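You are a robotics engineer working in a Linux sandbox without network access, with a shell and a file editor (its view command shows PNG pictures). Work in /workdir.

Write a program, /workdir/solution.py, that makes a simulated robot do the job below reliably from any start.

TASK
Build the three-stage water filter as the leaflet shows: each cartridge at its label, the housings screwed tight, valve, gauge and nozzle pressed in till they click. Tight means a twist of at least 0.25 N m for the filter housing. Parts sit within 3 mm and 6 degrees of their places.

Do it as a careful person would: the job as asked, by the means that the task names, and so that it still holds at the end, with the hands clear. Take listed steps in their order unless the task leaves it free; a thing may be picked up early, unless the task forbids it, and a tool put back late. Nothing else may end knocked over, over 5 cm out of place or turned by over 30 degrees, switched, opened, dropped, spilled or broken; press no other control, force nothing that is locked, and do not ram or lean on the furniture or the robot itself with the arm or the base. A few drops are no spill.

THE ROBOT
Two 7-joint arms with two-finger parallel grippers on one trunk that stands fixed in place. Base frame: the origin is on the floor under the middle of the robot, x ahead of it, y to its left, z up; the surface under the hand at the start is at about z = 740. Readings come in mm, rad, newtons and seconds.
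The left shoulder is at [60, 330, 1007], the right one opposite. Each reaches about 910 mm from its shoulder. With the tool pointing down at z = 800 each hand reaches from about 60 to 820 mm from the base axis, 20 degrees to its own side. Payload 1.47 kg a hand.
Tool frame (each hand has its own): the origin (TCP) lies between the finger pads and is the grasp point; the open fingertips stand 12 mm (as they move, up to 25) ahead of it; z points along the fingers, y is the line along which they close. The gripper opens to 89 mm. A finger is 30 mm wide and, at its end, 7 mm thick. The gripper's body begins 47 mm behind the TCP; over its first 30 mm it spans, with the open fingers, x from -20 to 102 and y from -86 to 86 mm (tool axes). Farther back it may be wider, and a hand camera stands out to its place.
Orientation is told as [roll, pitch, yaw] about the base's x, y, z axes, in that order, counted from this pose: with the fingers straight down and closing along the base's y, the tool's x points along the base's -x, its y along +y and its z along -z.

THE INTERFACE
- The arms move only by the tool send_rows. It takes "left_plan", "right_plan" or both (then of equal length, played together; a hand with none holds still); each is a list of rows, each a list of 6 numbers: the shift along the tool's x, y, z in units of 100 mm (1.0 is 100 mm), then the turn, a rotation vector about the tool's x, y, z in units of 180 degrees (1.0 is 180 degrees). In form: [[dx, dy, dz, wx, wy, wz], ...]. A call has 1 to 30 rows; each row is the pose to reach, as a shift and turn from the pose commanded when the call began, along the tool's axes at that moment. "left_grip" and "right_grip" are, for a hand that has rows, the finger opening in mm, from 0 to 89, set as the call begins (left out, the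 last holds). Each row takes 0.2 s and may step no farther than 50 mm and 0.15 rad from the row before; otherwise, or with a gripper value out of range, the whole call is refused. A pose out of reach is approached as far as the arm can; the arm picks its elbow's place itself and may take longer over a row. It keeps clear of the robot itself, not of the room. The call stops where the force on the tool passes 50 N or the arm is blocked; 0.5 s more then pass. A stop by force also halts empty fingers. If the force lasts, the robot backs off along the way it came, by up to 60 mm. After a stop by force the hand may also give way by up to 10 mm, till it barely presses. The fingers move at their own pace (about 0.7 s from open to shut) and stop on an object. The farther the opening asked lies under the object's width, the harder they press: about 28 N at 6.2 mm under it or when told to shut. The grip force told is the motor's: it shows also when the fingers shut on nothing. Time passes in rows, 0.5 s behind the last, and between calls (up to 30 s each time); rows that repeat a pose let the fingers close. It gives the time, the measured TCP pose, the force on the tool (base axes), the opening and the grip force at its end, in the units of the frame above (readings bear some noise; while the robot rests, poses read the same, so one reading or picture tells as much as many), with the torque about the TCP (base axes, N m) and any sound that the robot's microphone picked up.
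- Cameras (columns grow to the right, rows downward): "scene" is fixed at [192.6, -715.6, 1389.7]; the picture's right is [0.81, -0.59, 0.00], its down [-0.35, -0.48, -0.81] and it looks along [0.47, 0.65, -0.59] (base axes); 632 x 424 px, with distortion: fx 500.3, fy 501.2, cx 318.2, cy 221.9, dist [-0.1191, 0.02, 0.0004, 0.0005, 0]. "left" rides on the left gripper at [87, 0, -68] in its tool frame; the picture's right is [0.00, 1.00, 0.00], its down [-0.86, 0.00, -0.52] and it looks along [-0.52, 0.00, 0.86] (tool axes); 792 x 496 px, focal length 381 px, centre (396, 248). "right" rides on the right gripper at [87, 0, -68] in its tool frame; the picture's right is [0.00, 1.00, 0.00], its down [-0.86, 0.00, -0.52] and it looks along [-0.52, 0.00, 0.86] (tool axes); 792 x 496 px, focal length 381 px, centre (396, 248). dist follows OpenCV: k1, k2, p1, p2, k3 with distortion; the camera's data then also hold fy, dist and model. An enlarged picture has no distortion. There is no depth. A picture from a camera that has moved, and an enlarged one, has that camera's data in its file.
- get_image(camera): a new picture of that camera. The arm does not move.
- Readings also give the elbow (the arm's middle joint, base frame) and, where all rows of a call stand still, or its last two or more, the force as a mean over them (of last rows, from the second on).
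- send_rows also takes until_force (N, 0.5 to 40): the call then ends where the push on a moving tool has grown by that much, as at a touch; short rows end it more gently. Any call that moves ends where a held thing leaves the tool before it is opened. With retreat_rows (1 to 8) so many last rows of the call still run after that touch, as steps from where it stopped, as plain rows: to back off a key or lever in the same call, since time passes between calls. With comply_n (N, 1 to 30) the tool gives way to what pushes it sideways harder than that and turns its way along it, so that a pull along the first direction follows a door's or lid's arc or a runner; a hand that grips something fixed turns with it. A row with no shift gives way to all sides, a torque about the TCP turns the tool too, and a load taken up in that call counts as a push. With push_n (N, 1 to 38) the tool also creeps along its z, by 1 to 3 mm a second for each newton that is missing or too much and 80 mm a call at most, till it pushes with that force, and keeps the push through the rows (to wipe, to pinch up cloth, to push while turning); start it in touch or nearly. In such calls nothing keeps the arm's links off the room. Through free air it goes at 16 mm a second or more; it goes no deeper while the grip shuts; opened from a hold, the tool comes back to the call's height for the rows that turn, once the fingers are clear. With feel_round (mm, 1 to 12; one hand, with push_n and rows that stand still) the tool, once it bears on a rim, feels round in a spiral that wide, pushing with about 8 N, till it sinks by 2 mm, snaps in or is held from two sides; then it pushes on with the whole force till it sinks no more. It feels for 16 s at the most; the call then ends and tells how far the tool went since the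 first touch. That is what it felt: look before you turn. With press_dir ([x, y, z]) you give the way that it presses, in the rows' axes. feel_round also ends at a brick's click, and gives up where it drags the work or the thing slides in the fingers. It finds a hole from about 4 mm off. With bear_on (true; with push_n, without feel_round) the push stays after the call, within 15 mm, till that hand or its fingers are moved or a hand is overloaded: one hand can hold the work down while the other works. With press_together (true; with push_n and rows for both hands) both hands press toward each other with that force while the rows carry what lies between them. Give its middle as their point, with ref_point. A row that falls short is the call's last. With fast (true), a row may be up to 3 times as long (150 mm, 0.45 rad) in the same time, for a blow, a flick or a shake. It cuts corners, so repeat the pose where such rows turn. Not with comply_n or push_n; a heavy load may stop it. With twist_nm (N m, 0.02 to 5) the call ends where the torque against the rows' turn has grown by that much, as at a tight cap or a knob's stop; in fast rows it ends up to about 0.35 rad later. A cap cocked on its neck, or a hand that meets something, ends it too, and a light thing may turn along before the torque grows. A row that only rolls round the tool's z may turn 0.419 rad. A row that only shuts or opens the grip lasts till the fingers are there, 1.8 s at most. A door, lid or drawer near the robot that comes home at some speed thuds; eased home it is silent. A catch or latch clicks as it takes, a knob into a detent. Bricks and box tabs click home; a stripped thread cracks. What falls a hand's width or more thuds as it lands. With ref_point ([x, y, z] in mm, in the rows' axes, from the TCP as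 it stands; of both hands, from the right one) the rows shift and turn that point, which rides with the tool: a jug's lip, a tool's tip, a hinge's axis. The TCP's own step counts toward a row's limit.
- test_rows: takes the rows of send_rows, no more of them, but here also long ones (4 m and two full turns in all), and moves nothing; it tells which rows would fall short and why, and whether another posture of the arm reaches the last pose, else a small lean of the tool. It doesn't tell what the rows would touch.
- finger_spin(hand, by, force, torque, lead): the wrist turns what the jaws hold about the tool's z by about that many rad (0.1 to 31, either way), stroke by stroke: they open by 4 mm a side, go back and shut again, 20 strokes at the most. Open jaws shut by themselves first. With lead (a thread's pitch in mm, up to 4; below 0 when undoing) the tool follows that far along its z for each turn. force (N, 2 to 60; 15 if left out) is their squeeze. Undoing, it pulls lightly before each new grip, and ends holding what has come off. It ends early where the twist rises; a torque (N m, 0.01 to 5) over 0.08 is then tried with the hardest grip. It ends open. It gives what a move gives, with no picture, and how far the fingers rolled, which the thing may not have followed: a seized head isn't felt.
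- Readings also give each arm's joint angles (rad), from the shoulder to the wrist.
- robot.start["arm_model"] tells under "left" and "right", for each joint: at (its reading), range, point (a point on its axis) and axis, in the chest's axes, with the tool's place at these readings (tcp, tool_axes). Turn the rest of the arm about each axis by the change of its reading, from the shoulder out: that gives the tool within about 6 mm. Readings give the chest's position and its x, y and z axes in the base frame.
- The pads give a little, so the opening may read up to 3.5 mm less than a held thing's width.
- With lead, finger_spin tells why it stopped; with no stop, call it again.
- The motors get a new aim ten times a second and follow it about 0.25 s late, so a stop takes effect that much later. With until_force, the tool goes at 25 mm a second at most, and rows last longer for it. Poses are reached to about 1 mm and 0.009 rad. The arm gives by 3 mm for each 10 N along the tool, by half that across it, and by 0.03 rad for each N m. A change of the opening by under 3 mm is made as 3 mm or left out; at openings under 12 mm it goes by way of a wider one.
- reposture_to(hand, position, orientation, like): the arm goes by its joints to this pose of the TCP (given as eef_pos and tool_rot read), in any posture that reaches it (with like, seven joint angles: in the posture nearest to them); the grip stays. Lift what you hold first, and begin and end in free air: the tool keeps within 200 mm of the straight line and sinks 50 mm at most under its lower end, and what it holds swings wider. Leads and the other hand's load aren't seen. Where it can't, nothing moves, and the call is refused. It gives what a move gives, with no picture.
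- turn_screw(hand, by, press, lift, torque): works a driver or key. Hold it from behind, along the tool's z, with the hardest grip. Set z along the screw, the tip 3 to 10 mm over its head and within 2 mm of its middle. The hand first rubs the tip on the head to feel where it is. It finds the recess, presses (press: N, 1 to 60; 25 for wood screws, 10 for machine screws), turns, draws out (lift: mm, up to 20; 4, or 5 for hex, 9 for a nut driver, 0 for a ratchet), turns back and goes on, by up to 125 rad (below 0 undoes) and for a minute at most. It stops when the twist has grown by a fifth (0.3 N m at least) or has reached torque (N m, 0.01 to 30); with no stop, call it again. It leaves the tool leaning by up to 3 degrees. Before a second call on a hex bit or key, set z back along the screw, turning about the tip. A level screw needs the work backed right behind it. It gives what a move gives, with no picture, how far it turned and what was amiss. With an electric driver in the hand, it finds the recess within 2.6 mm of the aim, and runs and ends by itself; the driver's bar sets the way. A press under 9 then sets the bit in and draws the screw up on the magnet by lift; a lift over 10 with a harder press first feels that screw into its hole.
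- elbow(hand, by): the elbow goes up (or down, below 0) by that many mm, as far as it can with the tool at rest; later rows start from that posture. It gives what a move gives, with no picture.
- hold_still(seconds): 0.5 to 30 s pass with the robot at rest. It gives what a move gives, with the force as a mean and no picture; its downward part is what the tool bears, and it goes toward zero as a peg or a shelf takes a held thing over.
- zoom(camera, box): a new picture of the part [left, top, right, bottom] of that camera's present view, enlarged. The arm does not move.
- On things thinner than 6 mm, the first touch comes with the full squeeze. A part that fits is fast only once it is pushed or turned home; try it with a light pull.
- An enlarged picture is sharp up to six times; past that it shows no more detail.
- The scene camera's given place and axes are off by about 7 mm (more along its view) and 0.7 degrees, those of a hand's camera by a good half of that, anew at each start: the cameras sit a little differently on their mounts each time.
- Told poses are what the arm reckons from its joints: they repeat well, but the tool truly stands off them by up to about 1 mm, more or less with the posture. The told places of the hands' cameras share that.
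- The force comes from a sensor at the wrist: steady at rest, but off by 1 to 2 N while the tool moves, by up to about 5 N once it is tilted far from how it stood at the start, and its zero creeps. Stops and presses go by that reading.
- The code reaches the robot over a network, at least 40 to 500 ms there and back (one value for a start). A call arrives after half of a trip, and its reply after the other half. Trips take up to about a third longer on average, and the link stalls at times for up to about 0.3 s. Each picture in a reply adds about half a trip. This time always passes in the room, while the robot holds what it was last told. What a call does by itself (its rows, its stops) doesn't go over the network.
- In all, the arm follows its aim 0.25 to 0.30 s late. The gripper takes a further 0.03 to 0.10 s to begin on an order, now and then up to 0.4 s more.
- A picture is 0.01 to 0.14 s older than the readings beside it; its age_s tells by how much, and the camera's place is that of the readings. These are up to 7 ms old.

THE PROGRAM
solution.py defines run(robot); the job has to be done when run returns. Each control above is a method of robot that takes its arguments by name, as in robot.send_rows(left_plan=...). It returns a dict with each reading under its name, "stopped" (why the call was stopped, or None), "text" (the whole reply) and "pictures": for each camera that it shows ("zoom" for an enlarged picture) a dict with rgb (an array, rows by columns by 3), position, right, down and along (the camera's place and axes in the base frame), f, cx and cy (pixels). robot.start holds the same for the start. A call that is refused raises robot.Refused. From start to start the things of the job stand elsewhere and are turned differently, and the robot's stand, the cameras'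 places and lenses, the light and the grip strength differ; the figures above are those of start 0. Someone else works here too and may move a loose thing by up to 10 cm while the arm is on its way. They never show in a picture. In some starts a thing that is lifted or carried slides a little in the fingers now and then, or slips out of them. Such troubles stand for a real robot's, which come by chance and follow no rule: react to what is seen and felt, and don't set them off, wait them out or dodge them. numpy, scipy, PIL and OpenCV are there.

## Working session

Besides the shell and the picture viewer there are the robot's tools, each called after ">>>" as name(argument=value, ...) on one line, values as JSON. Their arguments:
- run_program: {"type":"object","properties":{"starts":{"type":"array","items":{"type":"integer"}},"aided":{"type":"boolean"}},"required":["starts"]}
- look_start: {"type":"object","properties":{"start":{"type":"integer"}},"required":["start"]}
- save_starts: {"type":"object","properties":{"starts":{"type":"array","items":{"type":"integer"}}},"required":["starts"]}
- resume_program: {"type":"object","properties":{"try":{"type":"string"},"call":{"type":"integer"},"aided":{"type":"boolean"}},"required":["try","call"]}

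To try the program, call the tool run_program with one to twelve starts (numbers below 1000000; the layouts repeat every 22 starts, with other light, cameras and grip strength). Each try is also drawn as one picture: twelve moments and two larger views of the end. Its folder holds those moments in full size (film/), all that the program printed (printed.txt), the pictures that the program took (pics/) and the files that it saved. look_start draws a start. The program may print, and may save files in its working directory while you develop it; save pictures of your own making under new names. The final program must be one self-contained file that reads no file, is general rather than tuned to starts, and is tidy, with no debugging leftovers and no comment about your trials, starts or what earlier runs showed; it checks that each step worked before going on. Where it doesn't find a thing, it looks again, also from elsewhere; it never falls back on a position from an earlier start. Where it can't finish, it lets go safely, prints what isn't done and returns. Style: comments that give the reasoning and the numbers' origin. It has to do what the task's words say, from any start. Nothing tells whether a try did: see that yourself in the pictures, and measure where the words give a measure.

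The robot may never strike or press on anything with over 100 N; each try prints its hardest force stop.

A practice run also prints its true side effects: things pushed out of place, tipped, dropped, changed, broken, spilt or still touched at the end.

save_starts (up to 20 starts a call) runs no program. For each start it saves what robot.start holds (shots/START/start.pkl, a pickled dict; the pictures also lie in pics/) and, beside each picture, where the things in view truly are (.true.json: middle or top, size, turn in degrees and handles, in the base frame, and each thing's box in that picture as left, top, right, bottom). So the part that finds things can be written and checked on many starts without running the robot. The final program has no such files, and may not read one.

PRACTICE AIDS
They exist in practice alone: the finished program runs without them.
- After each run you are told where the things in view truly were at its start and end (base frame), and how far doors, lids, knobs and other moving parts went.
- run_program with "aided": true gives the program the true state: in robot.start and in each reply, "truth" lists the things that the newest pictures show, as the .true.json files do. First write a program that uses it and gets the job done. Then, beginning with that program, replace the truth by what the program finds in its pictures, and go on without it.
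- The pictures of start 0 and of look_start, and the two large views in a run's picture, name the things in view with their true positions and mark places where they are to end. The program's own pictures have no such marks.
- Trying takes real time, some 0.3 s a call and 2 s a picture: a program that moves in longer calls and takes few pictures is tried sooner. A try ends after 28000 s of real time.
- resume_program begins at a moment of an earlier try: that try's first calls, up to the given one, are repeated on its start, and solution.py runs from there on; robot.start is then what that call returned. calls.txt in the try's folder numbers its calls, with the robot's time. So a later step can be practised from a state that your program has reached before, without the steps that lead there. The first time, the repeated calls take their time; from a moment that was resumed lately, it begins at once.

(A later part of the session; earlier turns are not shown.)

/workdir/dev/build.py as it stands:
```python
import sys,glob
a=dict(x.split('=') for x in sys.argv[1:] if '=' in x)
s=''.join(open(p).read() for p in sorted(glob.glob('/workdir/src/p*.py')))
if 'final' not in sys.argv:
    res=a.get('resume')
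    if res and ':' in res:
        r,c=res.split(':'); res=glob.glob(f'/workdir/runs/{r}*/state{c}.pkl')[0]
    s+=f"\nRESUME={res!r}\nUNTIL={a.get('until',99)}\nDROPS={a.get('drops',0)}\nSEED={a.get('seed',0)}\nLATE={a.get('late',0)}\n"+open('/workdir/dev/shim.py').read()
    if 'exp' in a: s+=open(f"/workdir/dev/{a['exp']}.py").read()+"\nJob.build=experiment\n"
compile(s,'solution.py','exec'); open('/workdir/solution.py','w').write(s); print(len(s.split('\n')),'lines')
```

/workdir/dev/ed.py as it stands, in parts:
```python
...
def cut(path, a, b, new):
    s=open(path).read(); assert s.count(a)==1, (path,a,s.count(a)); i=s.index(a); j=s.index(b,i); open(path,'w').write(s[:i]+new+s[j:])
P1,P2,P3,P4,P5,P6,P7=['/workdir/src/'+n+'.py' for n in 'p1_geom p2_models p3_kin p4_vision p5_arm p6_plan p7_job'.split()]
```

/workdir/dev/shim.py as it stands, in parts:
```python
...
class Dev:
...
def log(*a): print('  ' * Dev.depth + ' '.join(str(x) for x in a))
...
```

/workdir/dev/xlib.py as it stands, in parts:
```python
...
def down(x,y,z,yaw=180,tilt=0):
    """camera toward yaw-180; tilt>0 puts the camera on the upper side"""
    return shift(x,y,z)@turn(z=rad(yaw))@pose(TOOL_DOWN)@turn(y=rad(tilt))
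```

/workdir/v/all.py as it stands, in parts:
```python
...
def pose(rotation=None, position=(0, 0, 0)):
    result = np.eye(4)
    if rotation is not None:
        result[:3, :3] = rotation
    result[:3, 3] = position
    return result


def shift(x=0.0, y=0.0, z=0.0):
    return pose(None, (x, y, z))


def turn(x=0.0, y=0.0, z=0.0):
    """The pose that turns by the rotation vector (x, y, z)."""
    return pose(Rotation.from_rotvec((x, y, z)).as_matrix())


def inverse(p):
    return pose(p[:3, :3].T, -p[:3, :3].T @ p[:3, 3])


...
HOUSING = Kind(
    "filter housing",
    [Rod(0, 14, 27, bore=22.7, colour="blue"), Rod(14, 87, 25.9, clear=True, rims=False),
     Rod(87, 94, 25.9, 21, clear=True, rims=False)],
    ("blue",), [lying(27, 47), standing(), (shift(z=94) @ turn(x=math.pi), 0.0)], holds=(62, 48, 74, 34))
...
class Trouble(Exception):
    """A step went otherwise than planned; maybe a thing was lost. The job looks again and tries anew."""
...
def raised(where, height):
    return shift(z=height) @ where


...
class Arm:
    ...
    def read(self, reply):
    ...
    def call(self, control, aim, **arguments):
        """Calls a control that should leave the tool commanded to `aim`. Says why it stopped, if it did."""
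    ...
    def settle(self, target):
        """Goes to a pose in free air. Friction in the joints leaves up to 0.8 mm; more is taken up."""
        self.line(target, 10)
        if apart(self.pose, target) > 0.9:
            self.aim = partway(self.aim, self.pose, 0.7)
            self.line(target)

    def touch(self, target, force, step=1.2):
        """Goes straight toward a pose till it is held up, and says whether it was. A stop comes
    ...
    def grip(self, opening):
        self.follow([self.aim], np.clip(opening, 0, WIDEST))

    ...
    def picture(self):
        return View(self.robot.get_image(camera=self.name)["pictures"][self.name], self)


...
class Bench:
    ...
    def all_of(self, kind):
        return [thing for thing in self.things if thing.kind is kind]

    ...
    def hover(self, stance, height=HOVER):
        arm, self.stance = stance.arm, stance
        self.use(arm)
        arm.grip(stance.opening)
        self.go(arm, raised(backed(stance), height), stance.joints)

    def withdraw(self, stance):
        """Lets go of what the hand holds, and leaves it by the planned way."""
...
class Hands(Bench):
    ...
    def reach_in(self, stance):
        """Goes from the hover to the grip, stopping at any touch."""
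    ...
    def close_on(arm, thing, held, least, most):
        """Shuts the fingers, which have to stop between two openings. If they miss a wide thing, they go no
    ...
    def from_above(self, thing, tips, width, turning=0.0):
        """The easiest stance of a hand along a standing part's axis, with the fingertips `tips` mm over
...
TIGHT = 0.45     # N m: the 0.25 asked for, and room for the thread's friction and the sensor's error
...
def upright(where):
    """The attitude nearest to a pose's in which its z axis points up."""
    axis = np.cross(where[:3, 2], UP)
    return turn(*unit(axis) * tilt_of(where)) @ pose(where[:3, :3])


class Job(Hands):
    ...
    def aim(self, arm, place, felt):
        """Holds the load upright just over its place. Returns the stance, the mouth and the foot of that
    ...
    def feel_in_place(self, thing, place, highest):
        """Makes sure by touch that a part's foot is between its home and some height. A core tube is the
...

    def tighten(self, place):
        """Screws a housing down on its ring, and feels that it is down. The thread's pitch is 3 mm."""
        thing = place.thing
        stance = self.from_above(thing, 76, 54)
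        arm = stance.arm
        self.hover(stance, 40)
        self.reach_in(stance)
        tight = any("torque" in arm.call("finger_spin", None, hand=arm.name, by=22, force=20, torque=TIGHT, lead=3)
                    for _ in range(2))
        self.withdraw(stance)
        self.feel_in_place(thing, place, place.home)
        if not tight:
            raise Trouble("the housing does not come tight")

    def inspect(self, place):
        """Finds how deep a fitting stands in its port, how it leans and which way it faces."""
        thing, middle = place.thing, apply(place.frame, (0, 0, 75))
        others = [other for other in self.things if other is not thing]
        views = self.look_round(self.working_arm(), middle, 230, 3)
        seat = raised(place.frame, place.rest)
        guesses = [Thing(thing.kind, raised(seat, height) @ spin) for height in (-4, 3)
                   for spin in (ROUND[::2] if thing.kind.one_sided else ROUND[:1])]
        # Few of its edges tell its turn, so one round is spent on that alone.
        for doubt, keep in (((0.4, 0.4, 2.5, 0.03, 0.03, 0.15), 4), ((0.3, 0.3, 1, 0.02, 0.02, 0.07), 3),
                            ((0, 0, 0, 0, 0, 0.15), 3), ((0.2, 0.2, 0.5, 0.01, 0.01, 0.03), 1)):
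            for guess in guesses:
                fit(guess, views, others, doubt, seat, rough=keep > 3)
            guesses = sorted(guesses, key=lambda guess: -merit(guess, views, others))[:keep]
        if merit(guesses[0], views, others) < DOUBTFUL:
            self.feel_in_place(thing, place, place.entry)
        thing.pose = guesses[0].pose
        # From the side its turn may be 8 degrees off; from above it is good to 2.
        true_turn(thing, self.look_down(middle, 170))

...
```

```bash
cd /workdir; cat src/p2_models.py src/p6_plan.py
```

```text
# ---------------------------------------------------------------------------
# The things of the job, with sizes measured in calibrated pictures. A part's z
# axis points up once it is fitted, and its origin is then its lowest point.
# ---------------------------------------------------------------------------

TABLE = 740.0


class Kind:
    """The shape of a thing, and the ways in which it can rest on a level top.

    `telling` are the colours by which it is looked for. A rest is a pose on the plane
    z = 0 and the turn about the vertical after which it looks the same (0: any turn).
    `holds` are the heights on its axis at which it may be gripped, the best first.
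    `spots` name the points at which a colour shows that is not that of a whole solid.
    """

    def __init__(self, name, solids, telling, rests, holds=(), **spots):
        self.name, self.solids, self.telling, self.rests, self.holds = name, solids, telling, rests, holds
        self.spots = spots
        self.reversible = any(period == math.pi for _, period in rests)  # both ends are alike
        self.one_sided = any(period and rest[2, 2] > 0.9 for rest, period in rests)  # its turn about its axis shows
        self.fine = np.vstack([s.skin(2 if holds else 4) for s in solids])  # to judge grips by
        self.on_table = [(rest, period) for rest, period in rests if apply(rest, self.fine)[:, 2].min() < 1]
        self.top = self.fine[:, 2].max()
        self.middle = (self.fine.min(0) + self.fine.max(0)) / 2
        self.radius = np.linalg.norm(self.fine - self.middle, axis=1).max() + 2
        skins = [s.skin(np.clip(self.radius / 12, 2.5, 10)) for s in solids]
        self.skin = np.vstack(skins)
        self.colours = np.concatenate([[s.colour or ""] * len(p) for s, p in zip(solids, skins)])

    def propped(self):
        """Rough poses in which a fallen part may lean on other things, or lie on top of them."""
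        if self.radius > 60:
            return []
        flat = self.top < 10
        tilts = (20, 45, 70) if flat else (30, 55, 72) if self.reversible else (55, 72, 108, 125)
        leaning = [turn(y=rad(tilt)) @ turn(z=roll) for tilt in tilts for roll in ((1.6, -1.6) if self.one_sided else (0,))]
        level = [rest for rest, _ in self.rests[:2]]
        poses = [(where, 0) for where in leaning] + [(where, height) for where in level for height in (4, 22, 30, 44)]
        poses += [(where, 30) for where in leaning if flat or abs(where[2, 2]) < 0.4]
        return [shift(*-apply(where, self.middle)[:2], height - apply(where, self.fine)[:, 2].min()) @ where for where, height in poses]

    def marks(self, where):
        """For each telling colour, some of the points at which it shows."""
        return {colour: apply(where, points) for colour, points in self.own_marks(*np.round(4 * where[2, :3])).items()}

    @functools.lru_cache(None)
    def own_marks(self, *up):
        """Faces that look upward count if there are any, as the others lie in shade. "Busy" stands
        for sharp contrasts, which show all over a small thing."""
        above, below = (np.min([s.distance(self.skin + lift * unit(np.array(up))) for s in self.solids if not s.clear], 0)
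                        for lift in (1.5, -1.5))
        for counted in ((above > 0.7) & (below < -0.7), True):
            marks = {colour: self.skin if colour == "busy" else self.skin[counted & (self.colours == colour)]
                     for colour in self.telling}
            marks = {colour: np.random.default_rng(0).permutation(points)[:40]
                     for colour, points in {**marks, **self.spots}.items() if len(points) > 5}
            if marks:
                break
        return marks


class Thing:
    """One thing of some kind, where it is believed to be."""

    def __init__(self, kind, where):
        self.kind, self.pose = kind, where
        self.fitted = False
        self.doubted = False  # it seemed gone once

    @property
    def middle(self):
        return apply(self.pose, self.kind.middle)

    @property
    def skin(self):
        return apply(self.pose, self.kind.skin)

    def hides(self, points, eye):
        rays = unit(points - eye)
        if not (np.linalg.norm(np.cross(rays, self.middle - eye), axis=1) < self.kind.radius).any():
            return np.zeros(len(points), bool)
        back = inverse(self.pose)
        return hidden_by(self.kind.solids, apply(back, points), apply(back, eye))

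    def distance(self, points):
        local = apply(inverse(self.pose), points)
        return np.min([s.distance(local) for s in self.kind.solids], axis=0)


def standing(period=0.0, height=0.0):
    return shift(z=height), period


def lying(radius, centre, roll=0.0, period=2 * math.pi):
    """On its side; at roll 0 the thing's x axis points down."""
    return shift(z=radius) @ turn(y=math.pi / 2) @ turn(z=roll) @ shift(z=-centre), period


def peg(x, y, low, high, radius, **options):
    return Rod((x, y, low), (x, y, high), radius, **options)


# The manifold's x axis runs from IN to OUT, and its labels lie toward -y.
DECK, BOSS_TOP, PORT_TOP = 30.0, 44.0, 46.0
BOSSES = (-88.0, 0.0, 88.0)
VALVE_PORT, GAUGE_PORT, NOZZLE_PORT = (-168.0, -28.0), (-168.0, 32.0), (168.0, 0.0)
LABELS = [Block((x - 33, -54, DECK), (x + 33, -36, DECK)) for x in BOSSES]
TITLE = Block((-77, -59, 7), (77, -59, 21))  # white print on its side, which could pass for a small part
MANIFOLD = Kind(
    "manifold",
    [Block((-198, -59, 0), (198, 59, DECK), "blue"), *LABELS,
     *(peg(x, 0, DECK, BOSS_TOP, 21.7, bore=6.8, colour="blue") for x in BOSSES),
     *(peg(x, y, DECK, PORT_TOP, 11, bore=bore, colour="white")
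       for (x, y), bore in ((VALVE_PORT, 5.2), (GAUGE_PORT, 4.2), (NOZZLE_PORT, 6.2))),
     *(Block((end * 198, -14, 0), (end * 222, 14, 3)) for end in (-1, 1))],
    ("blue", "white"), [standing(2 * math.pi)])

# The leaflet leans back by 30 degrees over its foot plate. It is told by its six blue drawings.
BOARD = shift(y=-93, z=4) @ turn(x=rad(60))
DRAWINGS = [(-131, 42), (0, 59), (134, 64), (-127, 199), (0, 170), (140, 170)]
LEAFLET = Kind(
    "leaflet", [Block((-210, 0, -3), (210, 300, 0), frame=BOARD), Block((-210, -93, 0), (210, 96, 4))],
    (), [standing(2 * math.pi)],
    blue=apply(BOARD, [(x + dx, y, 0) for x, y in DRAWINGS for dx in (-35, 0, 35)]))

# The holder and the two blocks lie along their z axes, so that they are gripped like rods.
POSTS, POST_TOP, PEG_TOP, PEG_RADIUS = (-90.0, 0.0, 90.0), 18.0, 21.0, 21.0
HOLDER = Kind(
    "seal holder",
    [Block((-125, -30, 0), (125, 30, 6), "wood"),
     *(peg(x, 0, 6, POST_TOP, 25.5, colour="wood") for x in POSTS),
     *(peg(x, 0, POST_TOP, PEG_TOP, PEG_RADIUS, colour="wood") for x in POSTS)],
    ("wood",), [standing(math.pi)])
TUBE_HOLES = (-50, 0, 50)


def drilled_block(name, height, length, holes, holds):
    """The rims of the holes, each a place and a radius, tell a block's ends from those of its shadow."""
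    solids = [Block((-height / 2, -24, -length / 2), (height / 2, 24, length / 2), "wood"),
              *(Rod((-height / 2, 0, z), (1 - height / 2, 0, z), radius, colour="wood") for z, radius in holes)]
    return Kind(name, solids, ("wood",), [lying(height / 2, 0, period=math.pi)], holds)


TUBE_BLOCK = drilled_block("tube block", 30, 148, [(z, 7.4) for z in TUBE_HOLES], (0, -25, 25, -55, 55))
FITTING_BLOCK = drilled_block("fitting block", 22, 178, ((-65, 5.9), (0, 4.4), (65, 5.9)), (0, -30, 30, -55, 55, -75, 75))
STANDS = [HOLDER, FITTING_BLOCK, TUBE_BLOCK]

RING_BORE, RING_RADIUS, RING_HEIGHT = 23.1, 28.0, 4.0
RING = Kind("seal ring", [Rod(0, RING_HEIGHT, RING_RADIUS, bore=RING_BORE, colour="red")],
            ("red",), [standing(height=POST_TOP), standing()])
# The tube's grey goes from black to brighter than the table with the light, so it is told by its nine slots.
TUBE = Kind("core tube", [Rod(0, 88, 6.4, bore=5, lines=[z + side for z in range(20, 69, 6) for side in (-0.8, 0.8)])],
            (), [lying(6.4, 44, period=math.pi), standing()], holds=(78, 64, 44), slotted=[(0, 0, z) for z in range(21, 68, 2)])
CARTRIDGES = {
    colour: Kind(name, [Rod(low, high, radius, bore=7.3, colour=colour, rims=radius == 19)
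                        for low, high, radius in ((0, 5, 19), (5, 67, 18.3), (67, 72, 19))],
                 (colour, "busy") if colour == "dark" else (colour,), [standing(), lying(19, 36, period=math.pi)], holds=(58, 46, 34))
    for colour, name in (("white", "sediment cartridge"), ("dark", "carbon cartridge"),
                         ("orange", "resin cartridge"))}
HOUSING = Kind(
    "filter housing",
    [Rod(0, 14, 27, bore=22.7, colour="blue"), Rod(14, 87, 25.9, clear=True, rims=False),
     Rod(87, 94, 25.9, 21, clear=True, rims=False)],
    ("blue",), [lying(27, 47), standing(), (shift(z=94) @ turn(x=math.pi), 0.0)], holds=(62, 48, 74, 34))

# The fittings' stems go 14 mm into a port or into the block, whose holes end 8 mm over the table.
STEM, IN_BLOCK = 14.0, 8.0


def barrel(low, high, radius, colour=None):
    """A turned piece of a fitting, with a chamfer of a fifth of its radius at each end."""
    cut = radius / 5
    return [Rod(low, low + cut, radius - cut, radius, colour=colour), Rod(high - cut, high, radius, radius - cut, colour=colour),
            Rod(low + cut, high - cut, radius, colour=colour, rims=False)]


VALVE = Kind(
    "inlet valve",
    [*barrel(0, 17, 5, "white"), *barrel(STEM, 54, 9.5, "white"), *barrel(52, 64, 6),
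     Rod((9, 0, 34), (12.6, 0, 34), 5), Block((12.6, -3.3, 21.3), (16.7, 3.3, 46.7), "red")],
    ("white", "red"),
    [*(lying(9.5, 34, rad(roll)) for roll in (72, -72, 130, -130, 180)), standing(2 * math.pi, IN_BLOCK)],
    holds=(38, 46, 30, 20))
LEVER = np.array([(x, 0, 46) for x in (13.5, 14.5, 15.5)])  # its upper end
NEEDLE = apply(turn(z=rad(-135)), [(x, 0, 44) for x in range(4, 13)])  # it rests on the dial's zero
GAUGE = Kind(
    "pressure gauge",
    [*barrel(0, 16, 4), Rod(STEM + 0.5, 26.4, 7, colour="brass"), Rod(26.4, 43, 18.8, colour="dark"), Rod(43.9, 44.2, 17.4, colour="white")],
    ("dark", "white", "brass", "busy"),
    [lying(19, 35), standing(), standing(height=IN_BLOCK), (shift(z=44) @ turn(x=math.pi), 0.0)],
    holds=(42, 36))
SPOUT = [(0, 0, 48), (0, 0, 68), (3.3, 0, 74), (10, 0, 77), (19, 0, 77), (24.5, 0, 74.5), (26, 0, 70), (26, 0, 64.5)]
NOZZLE = Kind(
    "outlet nozzle",
    [*barrel(0, 17, 6), *barrel(STEM, 48, 9.5),
     *(Rod(a, b, 3.8, rims=False) for a, b in zip(SPOUT, SPOUT[1:]))],
    (),
    [lying(9.5, 34, rad(78)), lying(9.5, 34, rad(-78)), standing(2 * math.pi, IN_BLOCK)],
    holds=(33, 40, 26, 18), gleam=[(0, 0, z) for z in range(3, 68, 5)] + SPOUT[1:] * 2)

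# The places that hold parts ready: for a kind, what holds it, and its poses in that thing's frame.
SEATS = {TUBE: (TUBE_BLOCK, [shift(9, 0, z) @ turn(y=-math.pi / 2) for z in TUBE_HOLES])}


# ---------------------------------------------------------------------------
# The hand, in the tool frame. Each finger rides on a 55 mm parallel link, so its
# tip moves ahead as it closes.
# ---------------------------------------------------------------------------

WIDEST = 89.0
PAD = 15.0  # half the width of a finger
CAMERA = shift(86.5, 0, -67.7) @ turn(y=-rad(31.2))  # z is its line of sight


def link_angle(opening):
    return math.asin((35.5 - (WIDEST - opening) / 2) / 55)


def fingertip(opening):
    """How far the fingertips stand ahead of the TCP."""
    return 55 * math.cos(link_angle(opening)) - 30


@functools.lru_cache(None)
def fingers(opening):
    tip, swing = fingertip(opening), link_angle(WIDEST) - link_angle(opening)
    elbow = np.array([35, -91]) + np.array([46, 17]) * math.cos(swing) + np.array([-17, 46]) * math.sin(swing)
    solids = []
    for side in (-1, 1):
        pad, joint = side * opening / 2, (0, side * elbow[0], elbow[1])
        knuckle, link = (pad + side * 11, tip - 46), (0, pad + side * 26, tip - 61)
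        solids += [Block((-PAD - 1, pad, tip - 44), (PAD + 1, pad + side * 7, tip)),
                   Block((-12, pad + side * 7, tip - 40), (12, pad + side * 13, tip - 11)),
                   Rod((-14, *knuckle), (14, *knuckle), 8), Rod((0, *knuckle), link, 9),
                   Rod(link, joint, 7), Rod(joint, (0, side * 35, -91), 7)]
    return solids


# The end and the far side of each open pad, as they stand out against the table in the hand's own camera.
PADS = Kind("pads", [Block((x0, y, z0), (x1, y, z1)) for y in (-WIDEST / 2, WIDEST / 2)
                     for x0, z0, x1, z1 in ((-11, 10.6, 11, 10.6), (-14.8, -20, -14.8, 7))], (), [])
PALM = [Block((-25, -52, -95), (25, 52, -48)), Block((-36, -50, -150), (36, 50, -95)),
        Block((-58, -15, -125), (-33, 15, -86)), Rod(-270, -150, 42),
        Rod((35, 0, -128), (85, 0, -95), 8), Block((-14, -14, -26), (14, 14, 0), frame=CAMERA)]


# ---------------------------------------------------------------------------
# Planning: where the arms have room, how a thing can be gripped, and the ways
# between two postures.
# ---------------------------------------------------------------------------

AMPLE = 20.0       # the room kept on the way; more is not measured
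OVER_TABLE = 1.5   # left under the fingertips; the tool stands off its reading by up to 1 mm
FOREARM, UPPER_ARM = 62.0, 88.0  # radii; the upper arm's takes in its crook and the bulge of its joints
HOVER = 70.0       # from this far above its grip the hand's camera sees a thing whole
CRUISE = TABLE + 105  # no loose thing reaches up to here, wherever it may have been moved
UPRIGHT_REACH = 715.0  # how far from the shoulder, on the level, a hand gets with its fingers straight down
CHEAP, DEAREST = 3.2, 9.0  # a move that costs more than the first strains the arm or passes close by things
SLIM = 19.0        # the thickness of valve and nozzle
REGRIP = 0.6       # what one more grip costs, as it is one more chance to lose a part
LEANS = [rad(sign * angle) for angle in (15, 30, 40, 50, 60, 75, 90) for sign in (1, -1)] + [0.0]
ROUND = [turn(z=rad(angle)) for angle in range(0, 360, 15)]

Grip = collections.namedtuple("Grip", "cost tool held width swing", defaults=[0])
Stance = collections.namedtuple("Stance", "cost arm tool joints opening back")
Move = collections.namedtuple("Move", "cost thing grip pick put")


@functools.lru_cache(None)
def probe(opening):
    """Points on the hand, and how far each has to stay from things: more where they are sparse."""
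    parts = [(solid, 4, 1.5) if isinstance(solid, Block) else (solid, 8, 3.5) for solid in fingers(opening)]
    parts += [(solid, 12, 7.0) for solid in PALM]
    skins = [solid.skin(step) for solid, step, _ in parts]
    return np.vstack(skins), np.concatenate([[need] * len(skin) for skin, (_, _, need) in zip(skins, parts)])


def body(arm, tools, joints, opening, load=None):
    """Points on the hand, its load and the arm in some postures, and the room that each needs."""
    points, needs = probe(round(opening))
< truncated lines 285-396 >
...ection):
    """Poses of a shut hand that can draw a part in some direction: its fingertips come down behind the
    part, or else till 4 mm over its back. The less they reach down its side, the more it costs."""
    skin, points = thing.skin, probe(0)[0]
    foot, top = max(skin[:, 2].min(), TABLE) + 3, skin[:, 2].max()
    heights = np.arange(foot, top + 6, 2)
    for yaw, lean, spin in itertools.product(ROUND[::2], (0, 20, 40, 60), ROUND[::6]):
        attitude = yaw @ pose(TOOL_DOWN) @ turn(y=rad(lean)) @ spin
        tips = apply(attitude, points[points[:, 2] > 5][::2])
        end = tips[tips[:, 2] < tips[:, 2].min() + 2]
        corner = np.array([*end[:, :2].mean(0), end[:, 2].min()])
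        rear = ((thing.middle - skin) @ direction).max() + np.ptp(end @ direction) / 2 + 5
        for behind in (-rear / 2, 0, rear / 2, rear):
            spots = (thing.middle - behind * direction) * (1, 1, 0) + heights[:, None] * UP - corner
            blocked = np.flatnonzero(thing.distance(tips + spots[:, None]).min(1) < 4)
            lowest = blocked.max(initial=-1) + 1
            if lowest < len(heights) and (behind > 0 or heights[lowest] > top - 1):
                yield ramp(top - heights[lowest], 8, -4) if behind > 0 else 1, shift(*spots[lowest]) @ attitude


def ring_attitude(side, half=0.0, lean=0):
    """The tool's attitude for closing along one of a ring's radii."""
    return turn(z=math.atan2(side[1], side[0]) + math.pi / 2 + half) @ pose(TOOL_DOWN) @ turn(y=rad(lean))


def ring_tool(tip, side, attitude, opening):
    """The tool with the end of its outer pad at `tip`, and its lowest corner at that height.
    A leaning finger meets the ring only with the part of its end that is near that corner."""
    slope = attitude[2, 0]
    corner = -math.copysign(PAD, slope)
    bearing = corner * (1 - min(1, 3 / max(abs(slope) * 2 * PAD, 1e-6)))
    tool = shift(*tip - opening / 2 * side) @ attitude @ shift(-bearing, 0, -fingertip(opening))
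    return raised(tool, (bearing - corner) * slope)


def ring_grips(thing, sides, floor):
    """Grips on a ring's wall, which leave it round. The fingertips stand 3 mm over its underside,
    or over the `floor` inside it; they feel their way from there."""
    for (cost, side), half, lean in itertools.product(sides, (0, math.pi), (0, 8, -8, 16, -16, 24, -24)):
        centre = thing.pose[:3, 3].copy()
        centre[2] = 3 + max(centre[2] - RING_RADIUS * side @ thing.pose[:3, 2], floor)
        tool = ring_tool(centre + (RING_RADIUS * abs(thing.pose[2, 2]) + 5.6) * side, side, ring_attitude(side, half, lean), 20)
        level = shift(*thing.pose[:2, 3], centre[2] - 3)
        yield Grip(cost + abs(lean) / 8, tool, inverse(tool) @ level, 6)


class Room:
    """The things on the table as obstacles, and what the arms can do among them."""

    def __init__(self, arms, things, cruise=CRUISE):
        self.arms, self.things, self.cruise = arms, things, cruise

    def gaps(self, points, needs, without):
        """For each posture, by how much it keeps off the things, and how low it reaches."""
        gaps = np.full(points.shape[:2], AMPLE)
        needs = np.broadcast_to(needs, gaps.shape)
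        under = points[..., 2] - needs
        for thing in self.things:
            if thing is not without:
                near = under < thing.skin[:, 2].max() + AMPLE
                near[near] = np.linalg.norm(points[near] - thing.middle, axis=1) < thing.kind.radius + needs[near] + AMPLE
                if near.any():
                    gaps[near] = np.minimum(gaps[near], thing.distance(points[near]) - needs[near])
        return gaps.min(1), under.min(1)

    @staticmethod
    def reachable(arm, tools, rise, spare=0.0):
        """For the tool poses that an arm reaches, also `rise` higher and `spare` farther out: the strain,
        index and posture."""
        tools = np.reshape(tools, (-1, 4, 4))
        joints, good = arm.chain.solve(tools)
        strain = np.zeros(len(tools))
        if good.any():
            beyond = raised(tools[good], rise)
            beyond[:, :2, 3] += spare * unit(beyond[:, :2, 3] - arm.chain.shoulder[:2])
            higher, fine = arm.chain.solve(beyond, joints[good])
            ease = np.minimum(arm.chain.ease(joints[good]), arm.chain.ease(higher))
            down = -tools[good, 2, 2]
            strain[good] = (ramp(ease, 0.2, LEAST_EASE) + 0.15 * np.abs(joints[good, 4]) + 0.1 * np.abs(joints[good, 2])
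                            + 0.5 * ramp(np.abs(joints[good, 6]), 2.6, 3) + 0.4 * (1 - down) + ramp(down, 0.5, 0))
            good[good] = fine
        for bad in arm.shunned:
            strain += (ramp(np.linalg.norm(tools[:, :3, 3] - bad[:3, 3], axis=1), 40, 15)
                       * ramp(Rotation.from_matrix(tools[:, :3, :3] @ bad[:3, :3].T).magnitude(), 0.7, 0.2))
        return [(strain[i], i, joints[i]) for i in np.flatnonzero(good)]

    def stance(self, cost, arm, tool, joints, thing, where, width):
        """An arm with its fingers open round a thing in some pose, if they have room for that and a way
        out: straight up, or first back along the fingers, which also lets a low hand's camera see it.
        What the arm holds already does fit its hand, whatever the models say."""
        own = Thing(thing.kind, where)
        for play, penalty in ((14, 0), (7, 0.6)):
            opening = min(width + play, WIDEST)
            points, needs = body(arm, tool, joints, opening)
            (gap,), (lowest,) = self.gaps(points, needs, thing)
            for back in ((0, 45) if tool[2, 2] < -0.45 else (45, 0)) if gap > 0 and lowest > TABLE - 1 else ():
                way = [-back * share * tool[:3, 2] for share in (0, 0.33, 0.67, 1) if back or not share]
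                moved = points + np.array(way + [way[-1] + height * UP for height in (12, 24, 36, 48)])[:, None]
                close = (own.distance(moved) - needs).min(1)
                loose = thing.kind is RING or close.min() > (min(0, close[0] - 1) if thing is arm.load else 0)
                # Farther up only the leaflet can be in the way, as it overhangs.
                higher = moved[-1] + np.arange(24, 220, 24)[:, None, None] * UP
                if loose and all(self.gaps(some, needs, thing)[0].min() > least for some, least in ((moved, 0), (higher, 4))):
                    return Stance(cost + penalty + 0.8 * ramp(gap, 6, 0), arm, tool, joints, opening, back)
        return None

    def put(self, arm, thing, grip, goals, rise):
        """The easiest stance for setting a thing down in one of some poses, each with its cost."""
        tools = [where @ inverse(grip.held) for _, where in goals]
        best = None
        for cost, i, joints in sorted(((strain + goals[i][0], i, joints) for strain, i, joints in self.reachable(arm, tools, rise)),
                                      key=lambda entry: entry[0]):
            if best and best.cost <= cost:
                break
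            stance = self.stance(cost, arm, tools[i], joints, thing, goals[i][1], grip.width)
            if stance and (not best or stance.cost < best.cost):
                best = stance
        return best

    def free(self, thing, poses):
        """Whether a thing can pass through some poses and at most graze the others."""
        return self.gaps(np.array([apply(where, thing.kind.skin) for where in poses]), 0, thing)[0].min() > -2.5

    def picks(self, grips, spare=0.0):
        """The grips that an arm reaches: their cost so far, the arm, grip and posture, the cheapest first."""
        grips = list(grips)
        return sorted(((grips[i].cost + strain, arm, grips[i], joints) for arm in self.arms if grips
                       for strain, i, joints in self.reachable(arm, [grip.tool for grip in grips], HOVER, spare)),
                      key=lambda entry: entry[0])

    def pick(self, thing, cost, arm, grip, joints):
        """The stance for a grip, if the fingers have room to close as well, and the thing to swing."""
        stance = self.stance(cost, arm, grip.tool, joints, thing, thing.pose, grip.width)
        if not stance or self.gaps(*body(arm, grip.tool, joints, SLIM if grip.swing else grip.width), thing)[0][0] < -1.5:
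            return None
        swings = [swung(thing, share * grip.swing) for share in (0.33, 0.67, 1)]
        return stance if not grip.swing or self.free(thing, swings) else None

    def first_pick(self, thing, picks):
        return next(filter(None, (self.pick(thing, *pick) for pick in picks)), None)

    def move(self, thing, picks, goals, rise=HOVER, limit=DEAREST):
        """The cheapest way to take a thing to one of some poses, if there is one under `limit`."""
        best, puts = None, {}
        for cost, arm, grip, joints in picks:
            if cost + 0.1 > limit:
                break
            pick = self.pick(thing, cost, arm, grip, joints)
            if pick and pick.cost < limit:
                # Grips that hold the thing's axis alike fare much alike at the goal, so poor ones are worked out only once.
                key = arm, *np.round(grip.held[:3, 2], 2), *np.round(grip.held[:3, 3])
                if key not in puts or puts[key] and pick.cost + puts[key].cost < limit:
                    puts[key] = self.put(arm, thing, grip, goals, rise)
                if puts[key] and pick.cost + puts[key].cost < limit:
                    limit = pick.cost + puts[key].cost
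                    best = Move(limit, thing, grip, pick, puts[key])
        return best

    def ways_out(self, thing):
        """Level shifts that take a part toward the open table and past the others, each with its cost."""
        for spin in ROUND[::2]:
            ways = []
            for length in range(15, 91, 15):
                moved = Thing(thing.kind, shift(*length * spin[:3, 0] + 2 * UP) @ thing.pose)
                if not self.free(thing, [moved.pose]):
                    break
                (gap,), _ = self.gaps(apply(at_rest(moved), thing.kind.skin)[None], 0, thing)
                ways.append((2 * ramp(gap, AMPLE, -AMPLE) + abs(length - 60) / 60 + spin[0, 0] / 3, length * spin[:3, 0]))
            yield from sorted(ways, key=lambda entry: entry[0])[:1]

    def rake(self, thing):
        """The stance in which the shut fingertips best bear on a part to move it out of a corner, and the shift to make."""
        options = [(cost + slight, tool, way) for cost, way in sorted(self.ways_out(thing), key=lambda entry: entry[0])[:5]
                   for slight, tool in raking_tools(thing, unit(way))]
        reached = [(options[i][0] + strain, arm, *options[i][1:], joints) for arm in self.arms if options
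                   for strain, i, joints in self.reachable(arm, [tool for _, tool, _ in options], HOVER)]
        for cost, arm, tool, way, joints in sorted(reached, key=lambda entry: entry[0]):
            stance = self.stance(cost, arm, tool, joints, thing, thing.pose, 0)
            if stance:
                tools = [shift(*share * way - UP) @ tool for share in (0.25, 0.5, 0.75, 1)]
                postures, good = arm.chain.solve(tools, joints)
                if good.all() and self.gaps(*body(arm, tools, postures, 0), thing)[0].min() > 0:
                    return stance._replace(opening=0), way
        return None, None

    def without(self, thing, *added):
        return Room(self.arms, [other for other in self.things if other is not thing] + list(added))

    def clearance(self, arm, tools, joints):
        """For an arm as it is now, with its load, in some postures: the room round it, and its
        height over the cruising level."""
        load = apply(arm.held, arm.load.kind.skin) if arm.load else None
        gaps, lowest = self.gaps(*body(arm, tools, joints, arm.opening, load), arm.load)
        return np.array([gaps, np.minimum(lowest - self.cruise, AMPLE)])

    def clear_above(self, arm, tool, joints):
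        """The lowest pose straight above this one that has ample room, or else has most, and its posture."""
        tools = np.array([raised(tool, height) for height in range(0, 241, 15)])
        postures, good = arm.chain.solve(tools, joints)
        room = self.clearance(arm, tools, postures)
        good &= room[0] > min(room[0, 0], 0) - 3
        good[0] = True
        worth = (1, 0.1) @ np.minimum(room, AMPLE - 1)
        best = np.where(np.logical_and.accumulate(good), worth, -np.inf).argmax()
        return tools[best], postures[best]

    def straight(self, arm, tool, joints):
        """Whether a pose is so near, and the way there so free, that the tool can go straight."""
        if np.abs(joints - arm.joints).max() > 0.5 or apart(arm.pose, tool) > 120:
            return False
        postures = np.linspace(arm.joints, joints, 8)
        gaps = self.clearance(arm, [partway(arm.pose, tool, share) for share in np.linspace(0, 1, 8)], postures)[0]
        return gaps.min() > min(gaps[0], gaps[-1], 6) - 1

    def route(self, arm, goal):
        """Postures that lead from the arm's own to `goal`, with room all along the straight lines
        between their joint angles: the shortest way over some stops that lie higher or nearer."""
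        ends = np.array([arm.joints, goal])
        seeds = np.repeat([*ends, ends.mean(0)], 10, 0)
        tools = arm.chain.forward(seeds)[0]
        inward = unit((arm.chain.shoulder - tools[:, :3, 3]) * (1, 1, 0))
        for tool, way, (up, back) in zip(tools, inward, itertools.cycle(itertools.product((25, 60, 120, 220, 330), (0, 140)))):
            tool[:3, 3] += up * UP + back * way
        stops, good = arm.chain.solve(tools, seeds)
        stops = np.vstack([ends, stops[good], arm.chain.solve(parking(arm))[0]])
        least = np.minimum(self.clearance(arm, arm.chain.forward(ends)[0], ends).min(1) - 4, (AMPLE - 5, 0))
        lengths = np.linalg.norm((stops[:, None] - stops) * (1, 1, 0.7, 1, 0.4, 0.4, 0.15), axis=2)

        def passable(a, b):
            postures = np.linspace(stops[a], stops[b], int(lengths[a, b] / 0.04) + 3)
            return all((self.clearance(arm, arm.chain.forward(some)[0], some).min(1) > least).all()
                       for some in (postures[::4], postures))

        heap, done = [(0, 0, [0])], set()
        while heap:
            _, length, path = heapq.heappop(heap)
            here = path[-1]
            if here in done or here and not passable(path[-2], here):
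                continue
            if here == 1:
                return stops[path[1:]]
            done.add(here)
            for onward in set(range(len(stops))) - done:
                longer = length + lengths[here, onward] + 0.1
                heapq.heappush(heap, (longer + lengths[onward, 1], longer, path + [onward]))
        raise Refusal(f"the {arm.name} arm has no free way to its goal")


def parking(arm):
    """Beside the robot's chest: out of the other arm's way and sight, and above the leaflet."""
    return shift(*PARKED * (1, arm.side, 1)) @ turn(z=math.pi) @ pose(TOOL_DOWN)
```

```bash
cd /workdir; cat > dev/e8.py <<'EOF'

def experiment(s):
    place = s.places[11]
    thing = [t for t in s.all_of(HOUSING) if not t.fitted][0]
    thing.pose, thing.fitted, place.thing = raised(place.frame, place.home), True, thing
    def truth(arm):
        arm.picture(); log('TRUTH', [(t['centre'], t['tilt'], t['yaw']) for t in Dev.truth.get('filter housing', [])])
    stance = s.from_above(thing, 76, 54); arm = stance.arm
    s.hover(stance, 40); truth(arm); s.reach_in(stance)
    s.close_on(arm, thing, inverse(arm.pose) @ thing.pose, 48, 58)
    log('up', arm.touch(raised(arm.aim, 16), 10)); truth(arm)
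    log('down', arm.touch(raised(arm.aim, -20), 3.5)); truth(arm)
    arm.load = None
    arm.grip(stance.opening); truth(arm)
    log(arm.call("finger_spin", None, hand=arm.name, by=22, force=20, torque=TIGHT, lead=3)); truth(arm)
    s.withdraw(stance); truth(arm)
EOF
python3 dev/build.py resume=064_start3005:440 exp=e8
```

```text
2697 lines
```

>>> resume_program(try="064_start3005", call=525, aided=true)

```text
start 3005: the program ran to its end; ended at 1607 s after 22 calls; force stops 0; side effects: none; picture: runs/065_start3005/film.png
truly, at the start (base frame, mm): seal ring middle [530.0, -218.0, 760.0], turned -83.0 degrees; core tube middle [523.0, -326.0, 790.0], turned -98.0 degrees; sediment cartridge middle [706.0, 375.0, 776.0], turned 60.0 degrees; seal ring middle [620.0, -207.0, 760.0], turned -83.0 degrees; core tube middle [572.0, -332.0, 790.0], turned -98.0 degrees; carbon cartridge middle [745.0, 246.0, 776.0], turned -4.0 degrees; seal ring middle [709.0, -196.0, 760.0], turned -83.0 degrees; core tube middle [622.0, -339.0, 790.0], turned -98.0 degrees; resin cartridge middle [588.0, 289.0, 776.0], turned -78.0 degrees; filter housing middle [564.0, 441.0, 767.0], turned 160.0 degrees; filter housing middle [672.0, 485.0, 767.0], turned -154.0 degrees; filter housing middle [768.0, 504.0, 767.0], turned 50.0 degrees; inlet valve middle [736.0, 39.0, 749.0], turned 5.0 degrees; pressure gauge middle [723.0, -55.0, 762.0], turned -41.0 degrees; outlet nozzle middle [888.0, -46.0, 747.0], turned 42.0 degrees; tube block middle [572.0, -332.0, 755.0], turned -98.0 degrees
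truly, at the end (base frame, mm): seal ring middle [639.0, 157.0, 772.0], turned -5.0 degrees; sediment cartridge middle [640.0, 158.0, 820.0], turned -30.0 degrees; seal ring middle [639.0, 70.0, 772.0], turned -74.0 degrees; carbon cartridge middle [640.0, 69.0, 820.0], turned 26.0 degrees; seal ring middle [639.0, -19.0, 772.0], turned 155.0 degrees; resin cartridge middle [640.0, -19.0, 820.0], turned 45.0 degrees; filter housing middle [640.0, 158.0, 821.0], turned -127.0 degrees; filter housing middle [640.0, 70.0, 821.0], turned 58.0 degrees; filter housing middle [640.0, -18.0, 821.0], turned -18.0 degrees; inlet valve middle [438.0, 160.0, 748.0], turned 153.0 degrees; pressure gauge middle [427.0, -7.0, 758.0], turned -60.0 degrees; outlet nozzle middle [360.0, -138.0, 747.0], turned -16.0 degrees
[462] END calls 462 t 1607 cpu 3 pics 6
```

```bash
cd /workdir; cut -c1-300 runs/065_start3005/log.txt
```

```text
# 441 1507s R send 1 {'right_grip': 68.0} [640.7 -18.5 962. ] F [0.  0.7 0.8] Tz 0.0 w 68.0  
# 442 1511s R repo   [641.2 -18.2 912.2] F [-0.2  1.1  0.8] Tz -0.01 w 68.0  
# 443 picture 0 right truth
TRUTH [([640.0, 158.0, 821.0], 0, -127.0), ([640.0, 70.0, 821.0], 0, 58.0), ([640.0, -17.0, 821.0], 0, 164.0)]
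# 444 1515s R send 16 {'until_force': 5} [641.  -18.  871.8] F [-0.5  0.8  0.5] Tz 0.0 w 68.0  
# 445 1517s R send 1 {'right_grip': 46.0} [640.9 -17.8 872. ] F [0.  1.1 0.5] Tz 0.0 w 53.7  
# 446 1518s R send 1 {'right_grip': 0.0} [640.9 -17.8 872. ] F [0.  1.  0.6] Tz 0.0 w 53.7  
# 447 1520s R send 14 {'until_force': 10} [640.8 -18.  877.6] F [-0.6  0.6  2.4] Tz 0.0 w 53.7 stopped in row 5 (right hand): the force on the tool changed by as much as was asked; the commanded pose now lies on the row's line, as far along as the tool got 
# 448 1523s R send 9 {'until_force': 10} [640.9 -18.2 887.5] F [0.  0.8 0. ] Tz -0.01 w 53.7  
up False
# 449 picture 1 right truth
TRUTH [([640.0, 158.0, 821.0], 0, -127.0), ([640.0, 70.0, 821.0], 0, 58.0), ([640.0, -18.0, 839.0], 0, 164.0)]
# 450 1526s R send 17 {'until_force': 3.5} [640.8 -18.2 877.5] F [-0.1  1.1  1. ] Tz 0.0 w 53.7 stopped in row 10 (right hand): the force on the tool changed by as much as was asked; the commanded pose now lies on the row's line, as far along as the tool got 
# 451 1527s R send 8 {'until_force': 3.5} [640.8 -18.2 877.5] F [-0.1  1.   1.3] Tz -0.01 w 53.7 stopped in row 4 (right hand): the force on the tool changed by as much as was asked; the commanded pose now lies on the row's line, as far along as the tool got 
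down True
# 452 picture 2 right truth
TRUTH [([640.0, 158.0, 821.0], 0, -127.0), ([640.0, 70.0, 821.0], 0, 58.0), ([640.0, -18.0, 828.0], 0, 164.0)]
# 453 1529s R send 1 {'right_grip': 68.0} [640.7 -18.2 877.5] F [-0.3  1.   0.9] Tz 0.0 w 67.5  
# 454 picture 3 right truth
TRUTH [([640.0, 158.0, 821.0], 0, -127.0), ([640.0, 70.0, 821.0], 0, 58.0), ([640.0, -18.0, 828.0], 0, 164.0)]
# 455 1598s R fing  {'by': 22, 'force': 20, 'torque': 0.45, 'lead': 3} [640.  -17.6 870.6] F [-0.3  0.9  0.5] Tz 0.0 w 66.9 the twist at the wrist rose to the torque asked for ['fingers rolled: 15.83', 'strokes: 8']
the twist at the wrist rose to the torque asked for
# 456 picture 4 right truth
TRUTH [([640.0, 158.0, 821.0], 0, -127.0), ([640.0, 70.0, 821.0], 0, 58.0), ([640.0, -18.0, 821.0], 0, -18.0)]
# 457 1599s R send 1 {'right_grip': 68.0} [640.  -17.6 870.6] F [-0.4  0.9  0.6] Tz -0.01 w 66.9  
# 458 1601s R send 7  [639.8 -17.7 940.8] F [0.1 0.7 0.3] Tz 0.0 w 66.9  
# 459 picture 5 right truth
TRUTH [([640.0, 158.0, 821.0], 0, -127.0), ([640.0, 70.0, 821.0], 0, 58.0), ([640.0, -18.0, 821.0], 0, -18.0)]
# 460 1603s R send 1 {'right_grip': 80.9} [640.  -17.9 940.8] F [0.1 0.6 0.5] Tz 0.0 w 80.7  
# 461 1605s R repo   [ 527.5 -368.2 1112.7] F [-0.2  1.2  0.4] Tz 0.0 w 80.7  
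# 462 1607s R repo   [ 249.9 -479.1 1128.8] F [0.3 0.5 0.3] Tz 0.0 w 80.7  
END calls 462 t 1607 cpu 3 pics 6
```

```bash
cd /workdir; rm -rf src_064; cp -r src src_064; python3 - <<'EOF'
exec(open('/workdir/dev/ed.py').read())
cut(P7,'    def tighten(self, place):','    def inspect(self, place):','''    def tighten(self, place):
        """Screws a housing down on its ring, and feels that it is fast and down. The thread's pitch is 3 mm,
        and it begins 7 mm up. A housing that went on askew may have slipped past it: that one comes up
        at a light pull, and catches when it is lowered upright."""
        thing = place.thing
        stance = self.from_above(thing, 76, 62)  # 8 mm more than its width, as it may lean
        arm = stance.arm
        self.hover(stance, 40)
        self.reach_in(stance)
        for _ in range(4):
            tight = "torque" in arm.call("finger_spin", None, hand=arm.name, by=22, force=20, torque=TIGHT, lead=3)
            start = arm.aim
            self.close_on(arm, thing, inverse(start) @ thing.pose, 44, 60)
            arm.touch(raised(start, 16), 8)
            fast = arm.pose[2, 3] < start[2, 3] + 12
            if not fast:
                arm.settle(shift(*place.frame[:2, 3], arm.aim[2, 3]) @ pose(stance.tool[:3, :3]) @ turn(z=0))
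                arm.touch(start, 3.5)
            arm.load = None
            arm.grip(stance.opening)
            if tight and fast:
                break
        self.withdraw(stance)
        self.feel_in_place(thing, place, place.home)
        if not (tight and fast):
            raise Trouble("the housing does not come tight")

''')
EOF
cat dev/ed.py; grep -h -A3 " fing " runs/06[1-4]*/log.txt | grep " fing " | sed -E 's/.*\} \[/[/' | awk '{print $3, $(NF-3), $(NF-2), $(NF)}' | sort | uniq -c | sort -rn | head -5;  grep -h " fing " runs/06[1-4]*/log.txt | grep -o "fingers rolled: [0-9.]*', 'strokes: [0-9]*" | awk '{printf "%.0f %s\n",$3,$5}' | sort -n | uniq -c
```

```text
def sub(path, a, b):
    s=open(path).read(); assert s.count(a)==1, (path, a, s.count(a)); open(path,'w').write(s.replace(a,b))
def cut(path, a, b, new):
    s=open(path).read(); assert s.count(a)==1, (path,a,s.count(a)); i=s.index(a); j=s.index(b,i); open(path,'w').write(s[:i]+new+s[j:])
P1,P2,P3,P4,P5,P6,P7=['/workdir/src/'+n+'.py' for n in 'p1_geom p2_models p3_kin p4_vision p5_arm p6_plan p7_job'.split()]
      1 878.3] rolled: 15.708', 6']
      1 877.6] rolled: 17.104', 6']
      1 875.9] rolled: 15.725', 7']
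      1 874.9] rolled: 15.743', 7']
      1 874.3] rolled: 15.76', 7']
     12 15 7
      2 15 8
     11 16 6
     33 16 7
     18 16 8
      2 17 6
      1 19 7
      6 20 7
```

```bash
cd /workdir; python3 - <<'EOF'
exec(open('/workdir/dev/ed.py').read())
cut(P7,'    def tighten(self, place):','    def inspect(self, place):','''    def tighten(self, place):
        """Screws a housing down on its ring, and feels that it is fast and down. The thread's pitch is 3 mm,
        and it begins 7 mm up. A housing that went on askew may have slipped past it: that one comes up
        at a light pull, and catches when it is lowered upright."""
        thing = place.thing
        stance = self.from_above(thing, 76, 62)  # 8 mm more than its width, as it may lean
        arm = stance.arm
        self.hover(stance, 40)
        self.reach_in(stance)
        for _ in range(4):
            tight = "torque" in arm.call("finger_spin", None, hand=arm.name, by=22, force=20, torque=TIGHT, lead=3)
            start = arm.aim
            arm.grip(0)
            fast = arm.touch(raised(start, 16), 8)
            arm.touch(start, 12 if fast else 3.5)
            if tight and fast:
                break
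            arm.grip(stance.opening)
        self.withdraw(stance)
        self.feel_in_place(thing, place, place.home)
        if not (tight and fast):
            raise Trouble("the housing does not come tight")

''')
EOF
python3 dev/build.py resume=064_start3005:440 until=12
```

```text
2688 lines
```

>>> resume_program(try="064_start3005", call=440, aided=true)

```text
start 3005: the program ran to its end; ended at 1413 s after 64 calls; force stops 0; side effects: none; picture: runs/066_start3005/film.png
truly, at the start (base frame, mm): seal ring middle [530.0, -218.0, 760.0], turned -83.0 degrees; core tube middle [523.0, -326.0, 790.0], turned -98.0 degrees; sediment cartridge middle [706.0, 375.0, 776.0], turned 60.0 degrees; seal ring middle [620.0, -207.0, 760.0], turned -83.0 degrees; core tube middle [572.0, -332.0, 790.0], turned -98.0 degrees; carbon cartridge middle [745.0, 246.0, 776.0], turned -4.0 degrees; seal ring middle [709.0, -196.0, 760.0], turned -83.0 degrees; core tube middle [622.0, -339.0, 790.0], turned -98.0 degrees; resin cartridge middle [588.0, 289.0, 776.0], turned -78.0 degrees; filter housing middle [564.0, 441.0, 767.0], turned 160.0 degrees; filter housing middle [672.0, 485.0, 767.0], turned -154.0 degrees; filter housing middle [768.0, 504.0, 767.0], turned 50.0 degrees; inlet valve middle [736.0, 39.0, 749.0], turned 5.0 degrees; pressure gauge middle [723.0, -55.0, 762.0], turned -41.0 degrees; outlet nozzle middle [888.0, -46.0, 747.0], turned 42.0 degrees; tube block middle [572.0, -332.0, 755.0], turned -98.0 degrees
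truly, at the end (base frame, mm): seal ring middle [639.0, 157.0, 772.0], turned -5.0 degrees; core tube middle [640.0, 158.0, 814.0], turned 135.0 degrees; sediment cartridge middle [640.0, 158.0, 820.0], turned -30.0 degrees; seal ring middle [639.0, 70.0, 772.0], turned -74.0 degrees; core tube middle [640.0, -18.0, 814.0], turned 102.0 degrees; carbon cartridge middle [640.0, 69.0, 820.0], turned 26.0 degrees; seal ring middle [639.0, -18.0, 772.0], turned -137.0 degrees; core tube middle [640.0, 70.0, 814.0], turned 150.0 degrees; resin cartridge middle [641.0, -18.0, 820.0], turned 47.0 degrees; filter housing middle [640.0, 158.0, 821.0], turned -127.0 degrees; filter housing middle [640.0, 70.0, 821.0], turned 58.0 degrees; filter housing middle [640.0, -18.0, 821.0], turned 57.0 degrees; inlet valve middle [438.0, 160.0, 748.0], turned 153.0 degrees; pressure gauge middle [427.0, -7.0, 758.0], turned -60.0 degrees; outlet nozzle middle [360.0, -138.0, 747.0], turned -16.0 degrees; fitting block middle [775.0, -50.0, 751.0], turned 180.0 degrees
[504] END calls 504 t 1413 cpu 11 pics 6
```

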